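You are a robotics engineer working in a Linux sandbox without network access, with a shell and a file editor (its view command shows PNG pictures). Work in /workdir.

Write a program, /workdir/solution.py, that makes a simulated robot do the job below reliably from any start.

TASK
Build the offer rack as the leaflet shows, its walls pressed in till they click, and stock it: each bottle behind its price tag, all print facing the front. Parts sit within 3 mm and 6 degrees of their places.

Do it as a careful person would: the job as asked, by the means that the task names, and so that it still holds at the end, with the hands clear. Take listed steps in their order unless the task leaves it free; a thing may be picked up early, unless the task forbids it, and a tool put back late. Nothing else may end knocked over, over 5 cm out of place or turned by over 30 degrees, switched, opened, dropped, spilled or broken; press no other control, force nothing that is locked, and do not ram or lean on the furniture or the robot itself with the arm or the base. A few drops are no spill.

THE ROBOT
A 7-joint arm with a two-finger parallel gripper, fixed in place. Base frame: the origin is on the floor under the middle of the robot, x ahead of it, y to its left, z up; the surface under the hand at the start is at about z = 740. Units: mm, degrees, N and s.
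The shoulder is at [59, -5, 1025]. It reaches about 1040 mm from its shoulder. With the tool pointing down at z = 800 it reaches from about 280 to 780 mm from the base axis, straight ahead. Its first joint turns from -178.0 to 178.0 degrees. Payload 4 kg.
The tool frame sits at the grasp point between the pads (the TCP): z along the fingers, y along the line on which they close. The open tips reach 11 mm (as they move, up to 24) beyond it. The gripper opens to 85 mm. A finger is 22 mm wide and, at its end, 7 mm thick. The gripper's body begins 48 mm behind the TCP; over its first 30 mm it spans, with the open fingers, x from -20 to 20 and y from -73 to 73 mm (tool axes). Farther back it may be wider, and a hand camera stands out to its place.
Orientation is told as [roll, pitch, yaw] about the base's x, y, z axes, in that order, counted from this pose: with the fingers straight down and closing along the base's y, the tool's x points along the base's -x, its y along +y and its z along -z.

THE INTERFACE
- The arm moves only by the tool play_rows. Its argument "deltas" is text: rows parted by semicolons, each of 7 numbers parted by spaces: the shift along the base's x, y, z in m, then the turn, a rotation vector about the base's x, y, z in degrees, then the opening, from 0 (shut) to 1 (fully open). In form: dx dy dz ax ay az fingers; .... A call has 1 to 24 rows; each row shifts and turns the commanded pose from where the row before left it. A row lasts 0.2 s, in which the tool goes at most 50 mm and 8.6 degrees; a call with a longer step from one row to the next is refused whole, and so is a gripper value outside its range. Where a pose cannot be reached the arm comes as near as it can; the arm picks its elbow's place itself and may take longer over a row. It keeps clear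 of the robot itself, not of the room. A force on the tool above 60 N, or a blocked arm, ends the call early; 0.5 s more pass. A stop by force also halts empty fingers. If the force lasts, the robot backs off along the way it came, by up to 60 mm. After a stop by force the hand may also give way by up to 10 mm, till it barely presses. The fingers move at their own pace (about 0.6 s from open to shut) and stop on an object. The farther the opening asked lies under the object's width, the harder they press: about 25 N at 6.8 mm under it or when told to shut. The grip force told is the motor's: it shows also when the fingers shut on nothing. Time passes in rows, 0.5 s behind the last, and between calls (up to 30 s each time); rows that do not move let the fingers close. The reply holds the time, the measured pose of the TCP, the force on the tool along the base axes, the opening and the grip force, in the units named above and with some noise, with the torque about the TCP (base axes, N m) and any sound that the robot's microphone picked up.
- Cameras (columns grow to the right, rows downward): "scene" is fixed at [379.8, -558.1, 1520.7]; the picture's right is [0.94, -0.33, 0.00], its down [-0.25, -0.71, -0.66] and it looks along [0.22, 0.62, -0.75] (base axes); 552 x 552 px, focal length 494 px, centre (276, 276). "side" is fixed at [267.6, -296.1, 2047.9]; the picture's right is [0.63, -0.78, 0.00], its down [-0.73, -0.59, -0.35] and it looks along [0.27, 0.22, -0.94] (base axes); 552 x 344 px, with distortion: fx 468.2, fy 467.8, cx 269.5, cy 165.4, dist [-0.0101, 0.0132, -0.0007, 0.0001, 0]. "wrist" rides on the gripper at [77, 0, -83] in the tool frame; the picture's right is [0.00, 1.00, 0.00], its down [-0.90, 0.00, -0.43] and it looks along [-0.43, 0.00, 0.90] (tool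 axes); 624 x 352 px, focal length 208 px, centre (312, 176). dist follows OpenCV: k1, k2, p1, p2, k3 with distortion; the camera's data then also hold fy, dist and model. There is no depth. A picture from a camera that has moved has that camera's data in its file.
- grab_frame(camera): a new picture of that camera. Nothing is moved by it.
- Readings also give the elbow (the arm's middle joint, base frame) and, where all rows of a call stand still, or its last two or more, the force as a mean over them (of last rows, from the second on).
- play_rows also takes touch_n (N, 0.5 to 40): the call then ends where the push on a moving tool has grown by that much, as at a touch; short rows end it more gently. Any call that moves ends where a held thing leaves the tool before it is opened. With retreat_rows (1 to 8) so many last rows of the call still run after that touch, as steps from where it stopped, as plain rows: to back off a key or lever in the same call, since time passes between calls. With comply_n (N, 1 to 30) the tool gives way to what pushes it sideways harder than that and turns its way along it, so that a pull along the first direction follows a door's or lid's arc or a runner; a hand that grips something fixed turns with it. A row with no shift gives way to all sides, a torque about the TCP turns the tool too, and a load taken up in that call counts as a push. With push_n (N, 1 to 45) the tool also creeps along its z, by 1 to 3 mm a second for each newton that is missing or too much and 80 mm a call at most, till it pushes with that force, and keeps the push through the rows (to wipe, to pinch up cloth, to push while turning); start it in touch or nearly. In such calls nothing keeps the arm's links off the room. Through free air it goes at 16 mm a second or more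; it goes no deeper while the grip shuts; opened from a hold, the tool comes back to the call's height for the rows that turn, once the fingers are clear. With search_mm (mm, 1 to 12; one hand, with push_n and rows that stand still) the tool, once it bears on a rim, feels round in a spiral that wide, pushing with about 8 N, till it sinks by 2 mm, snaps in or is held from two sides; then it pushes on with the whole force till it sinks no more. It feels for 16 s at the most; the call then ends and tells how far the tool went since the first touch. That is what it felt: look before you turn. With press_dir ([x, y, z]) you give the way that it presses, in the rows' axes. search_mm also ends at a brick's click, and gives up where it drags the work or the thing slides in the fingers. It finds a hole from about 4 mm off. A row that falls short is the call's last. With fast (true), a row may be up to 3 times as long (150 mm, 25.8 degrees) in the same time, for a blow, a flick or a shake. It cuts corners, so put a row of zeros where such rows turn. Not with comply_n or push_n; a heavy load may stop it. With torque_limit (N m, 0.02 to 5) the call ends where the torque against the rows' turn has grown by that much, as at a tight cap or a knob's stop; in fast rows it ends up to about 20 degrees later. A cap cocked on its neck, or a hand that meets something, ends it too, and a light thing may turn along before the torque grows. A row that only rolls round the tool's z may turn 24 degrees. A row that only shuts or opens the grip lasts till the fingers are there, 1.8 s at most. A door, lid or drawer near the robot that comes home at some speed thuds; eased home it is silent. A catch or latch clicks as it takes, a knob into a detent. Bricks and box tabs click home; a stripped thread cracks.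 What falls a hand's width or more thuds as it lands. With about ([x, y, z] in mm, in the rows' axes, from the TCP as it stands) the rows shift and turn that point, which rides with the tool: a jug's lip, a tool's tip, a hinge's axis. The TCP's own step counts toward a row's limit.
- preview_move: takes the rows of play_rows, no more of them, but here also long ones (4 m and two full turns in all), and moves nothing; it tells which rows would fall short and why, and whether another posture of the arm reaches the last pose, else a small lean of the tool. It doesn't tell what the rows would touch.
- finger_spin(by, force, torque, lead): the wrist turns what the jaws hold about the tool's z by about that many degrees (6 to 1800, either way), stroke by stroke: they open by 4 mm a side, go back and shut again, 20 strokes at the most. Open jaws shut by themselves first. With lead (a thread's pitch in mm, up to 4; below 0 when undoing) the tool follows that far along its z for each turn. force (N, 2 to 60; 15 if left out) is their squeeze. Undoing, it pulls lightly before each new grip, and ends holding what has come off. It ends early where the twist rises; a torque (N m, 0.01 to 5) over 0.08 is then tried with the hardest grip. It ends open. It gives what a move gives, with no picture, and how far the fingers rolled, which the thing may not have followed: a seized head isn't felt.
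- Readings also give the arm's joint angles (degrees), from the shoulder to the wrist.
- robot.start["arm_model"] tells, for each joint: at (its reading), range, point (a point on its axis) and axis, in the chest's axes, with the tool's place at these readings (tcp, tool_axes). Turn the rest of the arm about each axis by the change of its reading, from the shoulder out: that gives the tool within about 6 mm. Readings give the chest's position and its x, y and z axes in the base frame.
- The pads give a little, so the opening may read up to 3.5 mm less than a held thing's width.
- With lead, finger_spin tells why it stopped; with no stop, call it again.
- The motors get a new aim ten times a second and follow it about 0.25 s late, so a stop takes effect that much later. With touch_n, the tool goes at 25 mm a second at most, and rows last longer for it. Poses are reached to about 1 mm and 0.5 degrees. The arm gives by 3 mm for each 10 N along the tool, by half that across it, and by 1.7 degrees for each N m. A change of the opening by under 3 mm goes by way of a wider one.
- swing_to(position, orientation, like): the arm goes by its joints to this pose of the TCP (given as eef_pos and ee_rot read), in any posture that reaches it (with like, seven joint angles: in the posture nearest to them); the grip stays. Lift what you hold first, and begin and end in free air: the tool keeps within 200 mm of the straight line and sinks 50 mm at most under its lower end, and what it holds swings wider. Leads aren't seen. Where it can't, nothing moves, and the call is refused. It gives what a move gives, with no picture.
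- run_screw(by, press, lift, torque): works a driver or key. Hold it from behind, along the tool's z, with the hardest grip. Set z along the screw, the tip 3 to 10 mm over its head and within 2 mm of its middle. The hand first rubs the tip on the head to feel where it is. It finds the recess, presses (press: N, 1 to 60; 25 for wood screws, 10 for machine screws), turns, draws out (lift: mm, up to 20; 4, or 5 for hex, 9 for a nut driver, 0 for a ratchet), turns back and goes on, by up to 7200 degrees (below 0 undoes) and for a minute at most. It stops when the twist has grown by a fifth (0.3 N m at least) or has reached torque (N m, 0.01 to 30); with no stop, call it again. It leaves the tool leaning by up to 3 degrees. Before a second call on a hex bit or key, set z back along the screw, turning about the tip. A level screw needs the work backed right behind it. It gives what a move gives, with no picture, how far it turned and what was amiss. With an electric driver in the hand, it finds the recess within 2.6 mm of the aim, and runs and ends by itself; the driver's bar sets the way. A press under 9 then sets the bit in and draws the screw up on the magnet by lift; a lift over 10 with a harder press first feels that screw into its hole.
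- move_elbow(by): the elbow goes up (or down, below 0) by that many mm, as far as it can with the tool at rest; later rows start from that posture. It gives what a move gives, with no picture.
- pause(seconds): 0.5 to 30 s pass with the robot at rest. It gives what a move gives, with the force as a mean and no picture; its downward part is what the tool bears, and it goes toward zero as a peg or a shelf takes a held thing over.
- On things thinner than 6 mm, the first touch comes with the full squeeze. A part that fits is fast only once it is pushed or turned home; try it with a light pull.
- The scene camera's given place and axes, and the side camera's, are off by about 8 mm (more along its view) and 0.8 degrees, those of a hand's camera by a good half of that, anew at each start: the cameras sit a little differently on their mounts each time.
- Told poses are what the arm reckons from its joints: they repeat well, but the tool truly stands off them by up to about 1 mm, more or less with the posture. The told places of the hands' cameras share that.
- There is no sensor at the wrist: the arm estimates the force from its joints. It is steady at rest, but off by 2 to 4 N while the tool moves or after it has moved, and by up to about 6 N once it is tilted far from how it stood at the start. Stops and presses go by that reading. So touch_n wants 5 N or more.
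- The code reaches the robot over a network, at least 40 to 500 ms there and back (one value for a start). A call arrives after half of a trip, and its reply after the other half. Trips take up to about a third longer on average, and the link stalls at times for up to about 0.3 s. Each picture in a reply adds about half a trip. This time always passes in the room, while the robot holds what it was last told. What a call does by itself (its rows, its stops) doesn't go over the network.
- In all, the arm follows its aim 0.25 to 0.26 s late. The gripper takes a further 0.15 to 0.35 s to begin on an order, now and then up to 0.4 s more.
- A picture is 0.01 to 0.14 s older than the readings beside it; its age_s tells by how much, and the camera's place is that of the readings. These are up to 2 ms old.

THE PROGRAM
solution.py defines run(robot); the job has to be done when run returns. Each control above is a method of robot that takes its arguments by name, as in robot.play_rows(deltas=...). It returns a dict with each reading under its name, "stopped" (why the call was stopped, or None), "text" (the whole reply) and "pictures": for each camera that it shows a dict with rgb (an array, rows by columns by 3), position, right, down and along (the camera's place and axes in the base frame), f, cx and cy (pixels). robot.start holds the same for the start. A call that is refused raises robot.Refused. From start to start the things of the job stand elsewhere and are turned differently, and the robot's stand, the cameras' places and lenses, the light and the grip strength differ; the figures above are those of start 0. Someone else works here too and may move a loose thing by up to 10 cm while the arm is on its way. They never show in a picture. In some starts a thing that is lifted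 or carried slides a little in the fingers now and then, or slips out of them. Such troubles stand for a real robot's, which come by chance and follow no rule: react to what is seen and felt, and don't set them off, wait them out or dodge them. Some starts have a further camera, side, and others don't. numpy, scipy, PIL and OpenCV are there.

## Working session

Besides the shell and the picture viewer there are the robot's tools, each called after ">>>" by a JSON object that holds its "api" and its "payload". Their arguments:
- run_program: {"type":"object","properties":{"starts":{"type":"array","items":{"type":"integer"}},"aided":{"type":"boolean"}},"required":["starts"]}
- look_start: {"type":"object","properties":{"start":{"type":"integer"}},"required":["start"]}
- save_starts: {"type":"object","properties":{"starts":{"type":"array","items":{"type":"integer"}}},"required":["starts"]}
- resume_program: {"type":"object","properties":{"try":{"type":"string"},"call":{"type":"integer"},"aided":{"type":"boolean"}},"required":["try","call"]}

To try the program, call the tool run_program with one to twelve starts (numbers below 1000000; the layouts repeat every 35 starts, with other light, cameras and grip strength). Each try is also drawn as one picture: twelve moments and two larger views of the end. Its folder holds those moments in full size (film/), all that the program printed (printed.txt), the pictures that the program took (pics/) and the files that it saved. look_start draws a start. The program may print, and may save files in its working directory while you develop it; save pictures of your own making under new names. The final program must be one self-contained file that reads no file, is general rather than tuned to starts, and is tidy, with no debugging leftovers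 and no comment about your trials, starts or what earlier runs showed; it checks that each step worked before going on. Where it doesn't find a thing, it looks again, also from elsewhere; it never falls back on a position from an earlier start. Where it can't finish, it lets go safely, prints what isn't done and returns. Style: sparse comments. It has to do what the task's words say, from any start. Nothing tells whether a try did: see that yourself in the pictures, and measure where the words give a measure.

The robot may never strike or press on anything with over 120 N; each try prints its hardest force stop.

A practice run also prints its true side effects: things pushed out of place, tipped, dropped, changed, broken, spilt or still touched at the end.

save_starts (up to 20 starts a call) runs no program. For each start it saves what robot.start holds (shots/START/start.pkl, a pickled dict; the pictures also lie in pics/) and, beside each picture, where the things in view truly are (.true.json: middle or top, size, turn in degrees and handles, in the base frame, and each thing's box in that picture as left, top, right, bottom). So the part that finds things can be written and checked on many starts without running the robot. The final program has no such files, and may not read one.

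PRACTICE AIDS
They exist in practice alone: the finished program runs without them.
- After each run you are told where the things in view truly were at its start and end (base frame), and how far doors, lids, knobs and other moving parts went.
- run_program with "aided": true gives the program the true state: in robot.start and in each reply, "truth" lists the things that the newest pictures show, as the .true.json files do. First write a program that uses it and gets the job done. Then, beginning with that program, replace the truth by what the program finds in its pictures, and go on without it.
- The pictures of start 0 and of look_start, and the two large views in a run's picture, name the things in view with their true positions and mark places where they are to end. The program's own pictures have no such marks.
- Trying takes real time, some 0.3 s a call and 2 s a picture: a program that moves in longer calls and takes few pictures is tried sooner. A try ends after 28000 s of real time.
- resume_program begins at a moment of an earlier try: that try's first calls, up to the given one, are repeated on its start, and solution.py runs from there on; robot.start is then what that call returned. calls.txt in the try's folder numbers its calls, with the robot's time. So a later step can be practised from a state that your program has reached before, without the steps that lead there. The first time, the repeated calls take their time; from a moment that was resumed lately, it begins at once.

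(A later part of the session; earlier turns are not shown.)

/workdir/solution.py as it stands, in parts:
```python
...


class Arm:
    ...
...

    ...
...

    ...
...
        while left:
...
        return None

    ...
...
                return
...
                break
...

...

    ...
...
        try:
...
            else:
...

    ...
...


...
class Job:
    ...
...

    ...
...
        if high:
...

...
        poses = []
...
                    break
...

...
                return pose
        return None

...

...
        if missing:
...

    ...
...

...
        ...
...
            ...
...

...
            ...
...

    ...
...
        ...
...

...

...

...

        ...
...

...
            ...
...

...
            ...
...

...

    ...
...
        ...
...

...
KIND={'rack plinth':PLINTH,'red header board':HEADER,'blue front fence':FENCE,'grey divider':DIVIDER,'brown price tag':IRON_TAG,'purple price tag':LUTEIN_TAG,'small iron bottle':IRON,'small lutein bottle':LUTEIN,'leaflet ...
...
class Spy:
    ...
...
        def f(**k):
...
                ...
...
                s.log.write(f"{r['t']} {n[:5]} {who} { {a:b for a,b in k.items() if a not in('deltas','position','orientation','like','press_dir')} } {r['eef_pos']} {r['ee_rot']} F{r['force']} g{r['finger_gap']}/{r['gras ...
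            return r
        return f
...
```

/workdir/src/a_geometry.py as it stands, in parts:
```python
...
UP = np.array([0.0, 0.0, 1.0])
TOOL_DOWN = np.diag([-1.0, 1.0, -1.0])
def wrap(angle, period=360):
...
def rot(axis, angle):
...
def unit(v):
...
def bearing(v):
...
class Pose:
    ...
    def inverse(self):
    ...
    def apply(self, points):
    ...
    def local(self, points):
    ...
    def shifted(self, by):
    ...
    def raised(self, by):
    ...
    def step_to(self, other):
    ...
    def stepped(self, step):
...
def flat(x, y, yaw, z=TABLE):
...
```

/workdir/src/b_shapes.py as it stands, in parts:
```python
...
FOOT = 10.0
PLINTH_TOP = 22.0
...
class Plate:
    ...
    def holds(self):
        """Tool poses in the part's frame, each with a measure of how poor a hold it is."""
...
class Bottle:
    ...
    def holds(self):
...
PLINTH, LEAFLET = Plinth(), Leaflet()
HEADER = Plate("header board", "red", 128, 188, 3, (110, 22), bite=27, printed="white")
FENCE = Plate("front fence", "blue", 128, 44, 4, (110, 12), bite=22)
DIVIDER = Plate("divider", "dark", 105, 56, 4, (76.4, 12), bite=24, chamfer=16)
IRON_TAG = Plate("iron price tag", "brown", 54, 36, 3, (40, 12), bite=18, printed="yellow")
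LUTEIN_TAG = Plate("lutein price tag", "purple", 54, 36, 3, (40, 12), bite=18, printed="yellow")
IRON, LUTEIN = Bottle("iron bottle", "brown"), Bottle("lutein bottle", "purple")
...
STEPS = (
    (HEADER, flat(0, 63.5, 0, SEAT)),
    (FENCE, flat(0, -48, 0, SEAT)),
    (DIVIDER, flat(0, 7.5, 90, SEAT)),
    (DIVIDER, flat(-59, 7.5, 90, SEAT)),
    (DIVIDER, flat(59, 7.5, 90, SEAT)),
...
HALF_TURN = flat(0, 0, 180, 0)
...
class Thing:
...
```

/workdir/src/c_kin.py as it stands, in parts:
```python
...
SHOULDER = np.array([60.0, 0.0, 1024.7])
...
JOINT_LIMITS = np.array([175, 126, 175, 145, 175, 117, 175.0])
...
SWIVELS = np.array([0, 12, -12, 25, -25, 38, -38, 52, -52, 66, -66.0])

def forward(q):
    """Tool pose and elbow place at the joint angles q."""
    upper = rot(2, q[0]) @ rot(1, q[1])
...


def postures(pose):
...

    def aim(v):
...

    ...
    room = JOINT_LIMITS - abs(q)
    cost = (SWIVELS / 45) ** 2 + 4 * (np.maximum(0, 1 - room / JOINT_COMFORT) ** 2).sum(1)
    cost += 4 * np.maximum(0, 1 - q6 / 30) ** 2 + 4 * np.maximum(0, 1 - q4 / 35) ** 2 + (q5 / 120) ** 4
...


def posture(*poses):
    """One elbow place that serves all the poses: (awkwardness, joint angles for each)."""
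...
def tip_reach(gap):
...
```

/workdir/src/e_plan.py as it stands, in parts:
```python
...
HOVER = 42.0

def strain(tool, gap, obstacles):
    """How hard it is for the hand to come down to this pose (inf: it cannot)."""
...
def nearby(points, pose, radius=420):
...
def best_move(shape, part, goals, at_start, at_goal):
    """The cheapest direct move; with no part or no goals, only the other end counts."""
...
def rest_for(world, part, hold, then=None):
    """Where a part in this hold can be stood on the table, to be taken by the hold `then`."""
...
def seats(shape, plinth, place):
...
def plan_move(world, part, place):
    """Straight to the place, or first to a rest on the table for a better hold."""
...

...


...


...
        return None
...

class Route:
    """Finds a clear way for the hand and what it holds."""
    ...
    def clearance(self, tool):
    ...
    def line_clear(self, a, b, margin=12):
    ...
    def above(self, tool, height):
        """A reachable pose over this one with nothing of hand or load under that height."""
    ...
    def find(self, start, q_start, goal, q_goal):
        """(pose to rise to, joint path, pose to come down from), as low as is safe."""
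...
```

```bash
cd /workdir; ls src dev; python3 - <<'E'
s=open('src/c_kin.py').read()
s=s.replace("(np.maximum(0, 1 - room / 22) ** 2).sum(1) * 4","4 * (np.maximum(0, 1 - room / JOINT_COMFORT) ** 2).sum(1)")
s=s.replace("SWIVELS = np.array","JOINT_COMFORT = np.array([20, 20, 20, 8, 20, 14, 20.0])\nSWIVELS = np.array")
open('src/c_kin.py','w').write(s)
s=open('src/e_plan.py').read()
a=s.index('class Route')
s=s[:a]+'''def placing_costs(world, plinth):
    """How hard each step is with the plinth at this pose."""
    around = nearby(world.obstacles(world.plinth, *world.seated), plinth)
    rack = plinth.apply(PLINTH.skin)
    for shape, place in STEPS:
        if not world.part_at(place):
            yield best_move(shape, None, seats(shape, plinth, place), None, np.vstack([around, rack])).cost
        rack = np.vstack([rack, (plinth @ place).apply(shape.skin)])


def plinth_holds(world):
    """Holds with one fingertip in the middle pocket and one in a side pocket, or on a wall."""
    if not world.seated:
        for x, flip, tilt in product((-29.5, 29.5), (90, 270), (0, 10, -10)):
            R = rot(0, tilt) @ rot(2, flip) @ TOOL_DOWN
            tip = np.array([x, 7.5, PLINTH_TOP - 6.5 + 11 * abs(R[1, 2])])
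            yield Pose(tip - tip_reach(46) * R[:, 2], R), 51.5, 46, (tilt / 10) ** 2
    for wall in world.seated:
        if wall.shape in (FENCE, DIVIDER):
            for hold, cost in holds(wall.shape)[:30]:
                yield wall.place @ hold, wall.shape.open_gap, wall.shape.thick, cost


def plan_shift(world):
    """(hold, gap, width, pose) to slide the plinth to if some place is beyond reach, else None."""
    here = world.plinth.pose
    if max(placing_costs(world, here), default=0) < 11:
        return None
    obstacles = world.obstacles(world.plinth, *world.seated)
    tree, table = cKDTree(obstacles[:, :2]), cKDTree(world.bare_table(4))
    room = min(14.0, tree.query(here.apply(PLINTH.skin)[:, :2])[0].min() - 1)
    inward = bearing(SHOULDER - here.p)
    grips = list(plinth_holds(world))
    for reach in (44, 75, 110):
        best = (np.inf, None)
        for heading, turn in product((0, 35, -35, 65, -65), (0, 22, -22)):
            step = np.r_[rot(2, inward + heading) @ (reach, 0, 0), 0, 0, turn]
            way = np.vstack([here.stepped(step * t).apply(PLINTH.skin)[:, :2] for t in (0.3, 0.6, 1)])
            there = here.stepped(step)
            outline = there.apply(PLINTH.skin)
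            fresh = box_distance_each(here.local(outline)) > 15
            if tree.query(way)[0].min() < room or table.query(outline[fresh, :2])[0].max(initial=0) > 18:
                continue
            grip_cost, grip = min(
                ((cost + strain(here @ hold, gap, obstacles, 0) + strain(there @ hold, gap, obstacles, 0),
                  (hold, gap, width)) for hold, gap, width, cost in grips),
                key=lambda option: option[0], default=(np.inf, None))
            total = grip_cost + abs(turn) / 8
            for cost in placing_costs(world, there):
                total += cost if cost < 11 else np.inf
                if total >= best[0]:
                    break
            if total < best[0]:
                best = (total, grip + (there,))
        if best[1]:
            return best[1]
    return None


def box_distance_each(points):
    return np.hypot(*np.maximum(abs(points[:, :2]) - np.divide(PLINTH.size, 2), 0).T)


'''+s[a:]
s=s.replace("gap, obstacles, 0)","gap, obstacles)")
open('src/e_plan.py','w').write(s)
E
cat > src/f_arm.py <<'E'

# ---------------------------------------------------------------- arm control

class Mishap(Exception):
    """A step did not go as planned; it may be tried again."""


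class Arm:
    def __init__(self, robot):
        self.robot, self.reply = robot, robot.start
        self.aim, self.gap = self.pose, 85.0
        self.part = self.hold = None
        self.snapped = False

    @property
    def pose(self):
        turn = Rotation.from_euler("xyz", self.reply["ee_rot"], degrees=True).as_matrix()
        return Pose(np.array(self.reply["eef_pos"], float), turn @ TOOL_DOWN)

    @property
    def joints(self):
        return np.array(self.reply["joint angles"], float)

    @property
    def opening(self):
        return float(self.reply["finger_gap"])

    def holding(self, width):
        return max(1.2, width - 6) < self.opening < width + 3

    def note(self, reply):
        self.reply = reply
        self.snapped |= any(word in str(reply.get("heard", "")) for word in ("snap", "click"))
        if reply["stopped"]:
            self.aim = self.pose
        if self.part and not self.holding(self.part.shape.width):
            name, self.part = self.part.shape.name, None
            raise Mishap(f"the {name} slipped out of the fingers")

    def rows(self, steps, **options):
        text = ";".join(" ".join(f"{v:.6f}" for v in (*step[:3] / 1000, *step[3:], self.gap / 85)) for step in steps)
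        self.note(self.robot.play_rows(deltas=text, **options))
        return self.reply["stopped"]

    def still(self, count=1, **options):
        return self.rows([np.zeros(6)] * count, **options)

    def grip(self, gap):
        self.gap = gap
        self.still()

    def slide(self, goal, pace=36, **options):
        """Straight to the goal; returns why the arm stopped early, if it did."""
        step = self.aim.step_to(goal)
        left = int(max(np.linalg.norm(step[:3]) / pace, np.linalg.norm(step[3:]) / 8)) + 1
        step = step / left
        while left:
            count = min(left, 24)
            left -= count
            self.aim = self.aim.stepped(step * count)
            if self.rows([step] * count, **options):
                return self.reply["stopped"]
        return None

    def near(self, goal, distance=2.0, angle=1.2):
        off = self.pose.step_to(goal)
        return np.linalg.norm(off[:3]) < distance and np.linalg.norm(off[3:]) < angle

    def go(self, goal, pace=36):
        """Straight to the goal through free air."""
        for _ in range(3):
            stopped = self.slide(goal, pace)
            if self.near(goal):
                return
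            self.aim = self.pose
            if stopped and np.linalg.norm(self.reply["force"]) > 15:
                break
        if not self.near(goal, 6, 4):
            raise Mishap("the arm fell short of its pose")

    def lower(self, goal, force=8):
        """Slowly to the goal; returns the height that was left when something was felt."""
        self.slide(goal, 4, touch_n=force)
        return self.pose.p[2] - goal.p[2]

    def press(self, force, **options):
        self.still(5, push_n=force, press_dir=[0, 0, -1], **options)
        self.aim = self.pose

    def rise(self, by):
        self.slide(self.aim.raised(by), 14)
        self.aim = self.aim if self.near(self.aim) else self.pose

    def jump(self, goal, like):
        turn = Rotation.from_matrix(goal.R @ TOOL_DOWN).as_euler("xyz", degrees=True)
        reply = self.robot.swing_to(position=goal.p.tolist(), orientation=turn.tolist(), like=like.tolist())
        self.aim = goal
        self.note(reply)

    def swing(self, path, goal, depth=0):
        """Along a joint path, in shorter hops where the robot refuses a long one."""
        try:
            self.jump(goal, path[-1])
        except self.robot.Refused:
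            if depth == 3 or len(path) < 3:
                self.go(goal)
            else:
                half = len(path) // 2
                self.swing(path[:half + 1], forward(path[half])[0], depth + 1)
                self.swing(path[half:], goal, depth + 1)

    def route(self, obstacles):
        load = self.hold.local(self.part.shape.skin) if self.part else None
        return Route(obstacles, min(85.0, self.opening), load)

    def travel(self, goal, obstacles, then=None):
        """To any pose by a clear way, in a posture that also suits the pose `then`."""
        cost, qs = posture(goal, then or goal)
        if not np.isfinite(cost):
            cost, qs = posture(goal)
        if not np.isfinite(cost):
            raise Mishap("a pose is out of reach")
        route = self.route(obstacles)
        step = self.aim.step_to(goal)
        if (abs(qs[0] - self.joints).max() < 32 and np.linalg.norm(step[:2]) < 170
                and route.line_clear(self.aim, goal)):
            return self.go(goal)
        way = route.find(self.aim, self.joints, goal, qs[0])
        if way is None:
            raise Mishap("no clear way was found")
        rise_to, path, above_goal = way
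        if not self.near(rise_to, 4):
            self.go(rise_to)
        self.swing(path, above_goal)
        if not self.near(goal):
            self.go(goal)

E
cat > src/g_job.py <<'E'

# ---------------------------------------------------------------- the job

# Survey poses: distance and bearing from the base, height, turn about the tool, outward tilt.
SURVEY = ((450, 48, 1060, -28, 0), (450, 17, 1060, -28, 0), (450, -14, 1060, -28, 0),
          (690, -6, 1070, 180, 12), (690, 18, 1070, 180, 12), (690, 42, 1070, 180, 12))
WIDER_SURVEY = ((600, 60, 1060, -90, 0), (600, 32, 1060, -90, 0), (600, 4, 1060, -90, 0),
                (520, -28, 1060, -90, 0), (400, 0, 1040, 180, -8), (400, 38, 1040, 180, -8))


def survey_pose(distance, heading, height, turn, tilt):
    return Pose(rot(2, heading) @ (distance, 0, height), rot(2, heading) @ rot(1, -tilt) @ rot(2, turn) @ TOOL_DOWN)


class Job:
    def __init__(self, robot):
        self.robot, self.arm, self.world = robot, Arm(robot), World()

    def look(self):
        arm = self.arm
        picture = self.robot.grab_frame(camera="wrist")["pictures"]["wrist"]
        return self.world.view(picture, arm.pose, arm.opening, arm.part, arm.hold)

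    def travel(self, goal, then=None):
        self.arm.travel(goal, self.world.obstacles(self.arm.part), then)

    def open_hand(self, gap):
        if abs(self.arm.gap - gap) >= 3:
            self.arm.grip(gap)

    def views_from(self, poses):
        views = []
        for pose in poses:
            try:
                self.travel(pose)
            except Mishap:
                continue
            views.append(self.look())
        return views

    # ------------------------------------------------------------ looking

    def survey(self):
        """Find everything from high up, and from further places if something is missing."""
        arm = self.arm
        high = arm.route(self.world.obstacles()).above(arm.aim, 290)
        if high:
            arm.go(high)
        self.open_hand(85)
        views = self.views_from(survey_pose(*place) for place in SURVEY)
        if not self.world.find_all(views):
            views += self.views_from(survey_pose(*place) for place in WIDER_SURVEY)
            self.world.find_all(views)
        if self.world.plinth is None:
            raise Mishap("the plinth was not found")
        return views

    def calibrate(self, views):
        """The plinth seen with the hand turned four ways tells how the camera sits on its mount."""
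        plinth = self.world.plinth.pose
        frame = flat(*plinth.p[:2], bearing(plinth.p))
        route = self.arm.route(self.world.obstacles())
        poses = []
        for turn, x, y in ((180, -40, -50), (90, 0, -10), (-90, -80, 20), (-25, -30, 60)):
            for height, tilt in product((170, 215, 260), (8, 25, -10)):
                pose = frame @ Pose(np.array([x - tilt, y, height]), rot(1, -tilt) @ rot(2, turn) @ TOOL_DOWN)
                if posture(pose)[0] < 4 and route.clearance(pose) > 30:
                    poses.append(pose)
                    break
        self.world.calibrate(views + self.views_from(poses))

    def vantage(self, tool, back, side):
        """A free pose drawn back from this one and to its side, or None."""
        route = self.arm.route(self.world.obstacles(self.arm.part))
        inward = unit((SHOULDER - tool.p) * (1, 1, 0))
        for further, share, pull in product((0, 35, 75), (1, 0.6), (0, 30, -30, 60)):
            pose = (tool @ Pose(np.array([0, side * share, -back - further]), np.eye(3))).shifted(pull * inward)
            if posture(pose, tool)[0] < posture(tool)[0] + 3 and route.clearance(pose) > 18:
                return pose
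        return None

    def examine(self, thing, tool):
        """Look at a thing from both sides of the pose in which it is to be taken."""
        back, side = (62, 105) if isinstance(thing.shape, Bottle) else (85, 70)
        poses = [pose for pose in (self.vantage(tool, back, side), self.vantage(tool, back, -side)) if pose]
        poses.sort(key=lambda pose: np.linalg.norm(pose.p - self.arm.aim.p))
        return self.views_from(poses)

    def confirm(self, views, *things):
        """Measure these things afresh, and make sure that nothing else in sight has been moved."""
        missing = self.world.update(views, things)
        if missing:
            raise Mishap("not where it was: " + ", ".join(thing.shape.name for thing in missing))

    # ------------------------------------------------------------ handling

    def plan(self, parts, place):
        move, part = min(((plan_move(self.world, part, place), part) for part in parts),
                         key=lambda option: option[0].cost)
        if move.pick is None:
            raise Mishap(f"the {part.shape.name} cannot be reached")
        return move, part

    def take(self, parts, place):
        """Pick up the handiest of these parts; returns the move that it was picked up for."""
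        arm = self.arm
        move, part = self.plan(parts, place)
        self.open_hand(max(move.pick.gap, 60))
        views = self.examine(part, move.pick.entry)
        self.confirm(views, part)
        move, _ = self.plan([part], place)
        pick, planned = move.pick, part.pose
        self.open_hand(pick.gap)
        self.travel(pick.entry.raised(HOVER), pick.closing)
        self.confirm(views + [self.look()], part)
        drift = part.pose @ planned.inverse()
        if np.linalg.norm(part.pose.p - planned.p) > 5 or abs(drift.yaw) > 8:
            raise Mishap(f"the {part.shape.name} has shifted")
        entry, closing = drift @ pick.entry, drift @ pick.closing
        if not arm.near(entry.raised(HOVER), 1.2):
            arm.go(entry.raised(HOVER))
        if arm.lower(entry, 10) > 4:
            arm.rise(HOVER)
            raise Mishap(f"the fingers met something above the {part.shape.name}")
        if not arm.near(closing):
            arm.slide(closing, 6)
        self.close_on(part, part.pose.inverse() @ entry if pick.entry is pick.closing else pick.hold)
        return move

    def close_on(self, part, hold):
        arm, gap = self.arm, self.arm.gap
        arm.grip(part.shape.width + 7)
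        arm.grip(0)
        if not arm.holding(part.shape.width):
            arm.grip(gap)
            arm.rise(HOVER)
            raise Mishap(f"the fingers missed the {part.shape.name}")
        arm.part, arm.hold, part.place = part, hold, None
        arm.rise(HOVER)

    def let_go(self, pose, gap):
        arm = self.arm
        part, arm.part = arm.part, None
        part.pose = pose
        arm.grip(gap)
        arm.rise(HOVER)

    def check_hold(self, view):
        """Measure how the part sits in the fingers now."""
        arm = self.arm
        hold = self.world.hold_seen(view, arm.part, arm.hold)
        if hold is None:
            raise Mishap(f"the {arm.part.shape.name} is not seen in the fingers")
        arm.hold = hold

    def stand(self, rest):
        """Stand the held part on the table."""
        arm = self.arm
        self.travel((rest @ arm.hold).raised(HOVER), rest @ arm.hold)
        view = self.look()
        self.check_hold(view)
        self.confirm([view])
        goal = rest @ arm.hold
        arm.go(goal.raised(14))
        arm.lower(goal.raised(-4), 6)
        self.let_go(rest, arm.part.shape.open_gap)

    def put(self, place, flipped):
        """Bring the held part to its place in the rack and let go of it there."""
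        arm, world = self.arm, self.world
        part, shape = arm.part, arm.part.shape
        place_as_held = place @ HALF_TURN if flipped else place
        bottle = isinstance(shape, Bottle)

        def goal():
            return world.plinth.pose @ place_as_held @ arm.hold

        wait = self.vantage(goal().raised(96 if bottle else 45), 0, 0) or goal().raised(HOVER)
        self.travel(wait, goal())
        view = self.look()
        self.check_hold(view)
        self.confirm([view], world.plinth)
        if not np.isfinite(strain(goal(), shape.release_gap, nearby(world.obstacles(part), goal()))):
            raise Mishap(f"the {shape.name} is badly held for its place")
        arm.go(goal().raised(92 if bottle else 45))
        if bottle:
            self.set_down(goal())
        else:
            self.insert(goal())
        part.place = place_as_held
        self.let_go(world.plinth.pose @ place_as_held, shape.release_gap)

    def set_down(self, goal):
        if self.arm.lower(goal.raised(-5), 6) > 10:
            self.arm.rise(60)
            raise Mishap("the bottle met something on its way down")

    def insert(self, goal):
        """Feel the foot into its pocket, and press a wall till it clicks."""
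        arm, shape = self.arm, self.arm.part.shape
        arm.go(goal.raised(FOOT + 5), 12)
        arm.snapped = False
        for _ in range(2):
            if arm.lower(goal.raised(-3), 7) < 3 + FOOT / 2:
                break
            arm.press(14, search_mm=4)
            if arm.pose.p[2] - goal.p[2] < FOOT / 2:
                break
        for force in (14, 20, 26) if shape.clicks else (8,):
            if not arm.snapped:
                arm.press(force)
        depth = arm.pose.p[2] - goal.p[2]
        if not arm.snapped and (shape.clicks or depth > 3):
            arm.rise(45)
            raise Mishap(f"the {shape.name} did not go home")

    def shift_plinth(self):
        """Slide the plinth nearer if some place on it is beyond the arm."""
        arm, world = self.arm, self.world
        shift = plan_shift(world)
        if shift is None:
            return
        hold, gap, width, there = shift
        self.open_hand(gap)
        self.travel((world.plinth.pose @ hold).raised(75), world.plinth.pose @ hold)
        self.confirm([self.look()], world.plinth)
        grip = world.plinth.pose @ hold
        arm.go(grip.raised(30))
        if arm.lower(grip) < 3:
            arm.grip(0)
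            if arm.holding(width):
                arm.slide(there @ hold, 5)
                world.move_rack(there)
            arm.grip(gap)
        arm.rise(75)
        self.confirm([self.look()], world.plinth)

    # ------------------------------------------------------------ the steps

    def install(self, shape, place):
        world = self.world
        parts = [thing for thing in world.things if thing.shape is shape and thing.place is None]
        if not parts:
            raise Mishap(f"no {shape.name} was found")
        move = self.take(parts, place)
        if not move.final:
            self.stand(move.goal)
            return
        part = self.arm.part
        self.put(place, abs(wrap(move.goal.yaw - (world.plinth.pose @ place).yaw)) > 90)
        self.confirm(self.examine(part, self.arm.aim.raised(-HOVER)), world.plinth)

    def recover(self):
        arm = self.arm
        if arm.part:
            _, rest = rest_for(self.world, arm.part, arm.hold)
            self.stand(rest)
        self.survey()

    def run(self):
        self.calibrate(self.survey())
        self.shift_plinth()
        for shape, place in STEPS:
            for _ in range(5):
                try:
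                    self.install(shape, place)
                except Mishap as mishap:
                    print(mishap)
                    self.recover()
                if self.world.part_at(place):
                    break
            else:
                return

E
cat > dev/true_world.py <<'E'

import pickle, time, traceback
KIND={'rack plinth':PLINTH,'red header board':HEADER,'blue front fence':FENCE,'grey divider':DIVIDER,'brown price tag':IRON_TAG,'purple price tag':LUTEIN_TAG,'small iron bottle':IRON,'small lutein bottle':LUTEIN,'leaflet':LEAFLET}
REC=[];LAST={}
def tpose(t):
    p=flat(*t['centre'][:2],t['yaw']+(90 if 'div' in t['name'] else 0),t['centre'][2]-t['size'][2]/2)
    return p@flat(0,-96.5,0,0) if t['name']=='leaflet' else p
class World:
    def __init__(s): s.things=[];s.plinth=None
    @property
    def seated(s): return [t for t in s.things if t.place is not None]
    def part_at(s,place): return next((t for t in s.seated if np.linalg.norm(t.place.p-place.p)<8),None)
    def obstacles(s,*skip): return np.vstack([np.array([[0,0,0.]])]+[t.skin for t in s.things if t not in skip])
    def bare_table(s,m):
        g=np.mgrid[300:900:12,-300:700:12].reshape(2,-1).T
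        return g[(g[:,0]>s.x0+m)&(g[:,0]<s.x0+430-m)&(abs(g[:,1]-s.plinth.pose.p[1])<350-m)]
    def move_rack(s,p):
        s.plinth.pose=p
        for t in s.seated: t.pose=p@t.place
    def view(s,pic,tool,gap,part,hold):
        v=dict(pic=pic,tool=(tool.p,tool.R),gap=gap,part=part and part.shape.name,hold=part and (hold.p,hold.R),truth=LAST['truth'],t=LAST['t'])
        REC.append(v);return v
    def find_all(s,views):
        seen={}
        for v in views:
            for t in v['truth']:
                if t['name'] in KIND and not(t['name']=='leaflet' and t['centre'][1]<-300) and not any(k[0]==t['name'] and np.hypot(k[1]-t['centre'][0],k[2]-t['centre'][1])<15 for k in seen): seen[(t['name'],*t['centre'][:2])]=t
        if any(t['tilt']>10 for t in seen.values()): raise SystemError('lying '+str([t for t in seen.values() if t['tilt']>10]))
        old=s.seated
        s.things=[Thing(KIND[t['name']],tpose(t)) for t in seen.values()]
        s.plinth=next(t for t in s.things if t.shape is PLINTH)
        for t in s.things:
            for o in old:
                if o.shape is t.shape and np.linalg.norm((s.plinth.pose@o.place).p-t.pose.p)<6: t.place=o.place
        if not old: s.x0=min(t.pose.p[0] for t in s.things)-40
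        return len([t for t in s.things if t.shape is not LEAFLET])==12
    def calibrate(s,views): pass
    def update(s,views,things):
        miss=[]
        for th in things:
            c=[tpose(t) for t in views[-1]['truth']+views[0]['truth'] if KIND.get(t['name']) is th.shape]
            c=min(c,key=lambda p:np.linalg.norm(p.p-th.pose.p),default=None)
            if c is None or np.linalg.norm(c.p-th.pose.p)>10: miss.append(th);print('moved',th.pose.p,c and c.p);continue
            if th.shape.period==180 and abs(wrap(c.yaw-th.pose.yaw))>90: c=c@HALF_TURN
            if th is s.plinth: s.move_rack(c)
            else: th.pose=c
        return miss
    def hold_seen(s,v,part,hold):
        exp=Pose(*v['tool'])@hold.inverse();mid=exp.apply(part.shape.height/2*UP)
        c=[t for t in v['truth'] if KIND.get(t['name']) is part.shape]
        t=min(c,key=lambda t:np.linalg.norm(t['centre']-mid),default=None)
        if t:
            d=(t['centre']-mid)@exp.R
            if np.linalg.norm(d)>2.5 or t['tilt']>1: print('in hand',part.shape.name,d.round(1),'tilt',t['tilt'],'yaw',round(wrap(tpose(t).yaw-exp.yaw,part.shape.period)))
            return Pose(hold.p-d*(1,0,1),hold.R)
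        return hold
class Spy:
    def __init__(s,r): s.r=r;s.start=r.start;s.Refused=r.Refused;s.log=open('log.txt','w')
    def __getattr__(s,n):
        def f(**k):
            try: r=getattr(s.r,n)(**k)
            except s.r.Refused as e: s.log.write(f'{n} REFUSED {e}\n');raise
            if 'truth' in r and n=='grab_frame': LAST['truth']=r['truth']
            if 't' in r:
                LAST['t']=r['t']
                who='<'.join(fr.name for fr in traceback.extract_stack()[::-1][2:6])
                s.log.write(f"{r['t']} {n[:5]} {who} { {a:b for a,b in k.items() if a not in('deltas','position','orientation','like','press_dir')} } {r['eef_pos']} {r['ee_rot']} F{r['force']} g{r['finger_gap']}/{r['grasp_force']} q{np.round(r['joint angles']).astype(int).tolist()} {r.get('heard','')} {(r['stopped'] or '')[:90]}\n");s.log.flush()
            return r
        return f
def run(robot):
    t0=time.time();job=Job(Spy(robot))
    try: job.run()
    except Exception as e: print('ERR',repr(e)[:400],[f.name for f in traceback.extract_tb(e.__traceback__)])
    pickle.dump(REC,open('rec.pkl','wb'))
    print('seated',len(job.world.seated),'real',round(time.time()-t0),'cpu',round(time.process_time()),'pics',len(REC))
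E
cat > build_true.sh <<'E'
cd /workdir; cat src/a_geometry.py src/b_shapes.py src/c_kin.py src/e_plan.py src/f_arm.py src/g_job.py dev/true_world.py > solution.py; python3 -c "import solution"
E
sh build_true.sh
```

```text
dev:
exp_base.py
grip.py
leaf.py
measure.py
measure2.py
study.py

src:
a_geometry.py
b_shapes.py
c_kin.py
e_plan.py
```

>>> {"api": "run_program", "payload": {"starts": [0,19,24], "aided": true}}

```text
start 0: the program ran to its end; ended at 779 s after 362 calls; force stops 0; side effects: none; picture: runs/009_start0/film.png
truly, at the start (base frame, mm): rack plinth middle [504.0, 32.0, 751.0], turned -100.0 degrees; brown price tag middle [475.0, -294.0, 758.0], turned -92.0 degrees; small iron bottle middle [536.0, -152.0, 782.0], turned -85.0 degrees; small iron bottle middle [732.0, -123.0, 782.0], turned -99.0 degrees; purple price tag middle [445.0, -139.0, 758.0], turned -102.0 degrees; small lutein bottle middle [607.0, -264.0, 782.0], turned -117.0 degrees; small lutein bottle middle [623.0, -190.0, 782.0], turned 179.0 degrees; grey divider middle [508.0, 182.0, 768.0], turned -88.0 degrees; grey divider middle [523.0, 255.0, 768.0], turned -67.0 degrees; grey divider middle [601.0, 365.0, 768.0], turned -91.0 degrees; blue front fence middle [654.0, 200.0, 762.0], turned -99.0 degrees; red header board middle [762.0, 233.0, 834.0], turned -75.0 degrees
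truly, at the end (base frame, mm): rack plinth middle [503.0, 33.0, 751.0], turned -101.0 degrees; brown price tag middle [441.0, 75.0, 770.0], turned -101.0 degrees; small iron bottle middle [515.0, -216.0, 782.0], turned 60.0 degrees; small iron bottle middle [732.0, -123.0, 782.0], turned -99.0 degrees; purple price tag middle [430.0, 17.0, 770.0], turned -100.0 degrees; small lutein bottle middle [607.0, -264.0, 782.0], turned -117.0 degrees; small lutein bottle middle [623.0, -190.0, 782.0], turned 179.0 degrees; grey divider middle [521.0, 90.0, 780.0], turned 79.0 degrees; grey divider middle [510.0, 32.0, 780.0], turned 79.0 degrees; grey divider middle [500.0, -26.0, 780.0], turned -101.0 degrees; blue front fence middle [456.0, 42.0, 774.0], turned -101.0 degrees; red header board middle [565.0, 22.0, 846.0], turned -101.0 degrees
no clear way was found
no clear way was found
no clear way was found
no clear way was found
no clear way was found
seated 7 real 722 cpu 15 pics 99

start 19: the program ran to its end; ended at 234 s after 126 calls; force stops 0; side effects: none; picture: runs/009_start19/film.png
truly, at the start (base frame, mm): rack plinth middle [712.0, 218.0, 751.0], turned -168.0 degrees; brown price tag middle [494.0, -18.0, 758.0], turned -106.0 degrees; small iron bottle middle [473.0, 150.0, 782.0], turned 66.0 degrees; small iron bottle middle [688.0, -76.0, 782.0], turned 14.0 degrees; purple price tag middle [496.0, 71.0, 758.0], turned -44.0 degrees; small lutein bottle middle [599.0, 48.0, 782.0], turned -123.0 degrees; small lutein bottle middle [707.0, 53.0, 782.0], turned -93.0 degrees; grey divider middle [502.0, 257.0, 768.0], turned -79.0 degrees; grey divider middle [621.0, 357.0, 768.0], turned -94.0 degrees; grey divider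 middle [498.0, 496.0, 768.0], turned -64.0 degrees; blue front fence middle [683.0, 497.0, 762.0], turned 87.0 degrees; red header board middle [771.0, 459.0, 834.0], turned -123.0 degrees
truly, at the end (base frame, mm): rack plinth middle [674.0, 205.0, 751.0], turned -168.0 degrees; brown price tag middle [494.0, -18.0, 758.0], turned -106.0 degrees; small iron bottle middle [473.0, 150.0, 782.0], turned 66.0 degrees; small iron bottle middle [688.0, -76.0, 782.0], turned 14.0 degrees; purple price tag middle [496.0, 71.0, 758.0], turned -44.0 degrees; small lutein bottle middle [610.0, -20.0, 782.0], turned -127.0 degrees; small lutein bottle middle [707.0, 53.0, 782.0], turned -93.0 degrees; grey divider middle [502.0, 257.0, 768.0], turned -79.0 degrees; grey divider middle [621.0, 357.0, 768.0], turned -94.0 degrees; grey divider middle [498.0, 496.0, 768.0], turned -64.0 degrees; blue front fence middle [677.0, 188.0, 766.0], turned -169.0 degrees; red header board middle [687.0, 144.0, 846.0], turned -168.0 degrees
no clear way was found
in hand front fence [ 0.8  0.1 -5.6] tilt 0 yaw 0
the front fence slipped out of the fingers
ERR SystemError("lying [{'name': 'blue front fence', 'centre': [677.0, 188.0, 766.0], 'size': [128.0, 12.0, 44.0], 'yaw': -169.0, 'tilt': 98, 'foot_top_z': [758.0, 775.0]}]") ['run', 'run', 'recover', 'survey', 'find_all']
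seated 1 real 235 cpu 13 pics 37

start 24: the program ran to its end; ended at 524 s after 302 calls; force stops 0; side effects: none; picture: runs/009_start24/film.png
truly, at the start (base frame, mm): rack plinth middle [559.0, 349.0, 751.0], turned 21.0 degrees; brown price tag middle [479.0, 24.0, 758.0], turned -61.0 degrees; small iron bottle middle [516.0, 159.0, 782.0], turned -69.0 degrees; small iron bottle middle [765.0, 185.0, 782.0], turned -40.0 degrees; purple price tag middle [582.0, 185.0, 758.0], turned -84.0 degrees; small lutein bottle middle [560.0, 41.0, 782.0], turned -99.0 degrees; small lutein bottle middle [659.0, 141.0, 782.0], turned -100.0 degrees; grey divider middle [431.0, 484.0, 768.0], turned -93.0 degrees; grey divider middle [474.0, 527.0, 768.0], turned -91.0 degrees; grey divider middle [431.0, 582.0, 768.0], turned -92.0 degrees; blue front fence middle [738.0, 601.0, 762.0], turned 174.0 degrees; red header board middle [727.0, 500.0, 834.0], turned -70.0 degrees; short post middle [534.0, -140.0, 784.0], turned -90.0 degrees; long post middle [619.0, -140.0, 809.0], turned -90.0 degrees; brass bearing middle [444.0, -140.0, 745.0], turned 90.0 degrees; round offer sign middle [714.0, -140.0, 762.0], turned -90.0 degrees
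truly, at the end (base frame, mm): rack plinth middle [559.0, 349.0, 751.0], turned 21.0 degrees; brown price tag middle [479.0, 24.0, 758.0], turned -61.0 degrees; small iron bottle middle [516.0, 159.0, 782.0], turned -69.0 degrees; small iron bottle middle [765.0, 185.0, 782.0], turned -40.0 degrees; purple price tag middle [582.0, 185.0, 758.0], turned -84.0 degrees; small lutein bottle middle [560.0, 41.0, 782.0], turned -99.0 degrees; small lutein bottle middle [659.0, 141.0, 782.0], turned -100.0 degrees; grey divider middle [501.0, 335.0, 780.0], turned 21.0 degrees; grey divider middle [455.0, 479.0, 768.0], turned -170.0 degrees; grey divider middle [556.0, 356.0, 780.0], turned 21.0 degrees; blue front fence middle [576.0, 304.0, 774.0], turned -159.0 degrees; red header board middle [537.0, 408.0, 846.0], turned 21.0 degrees
no clear way was found
no clear way was found
no clear way was found
no clear way was found
no clear way was found
seated 4 real 491 cpu 12 pics 84
```

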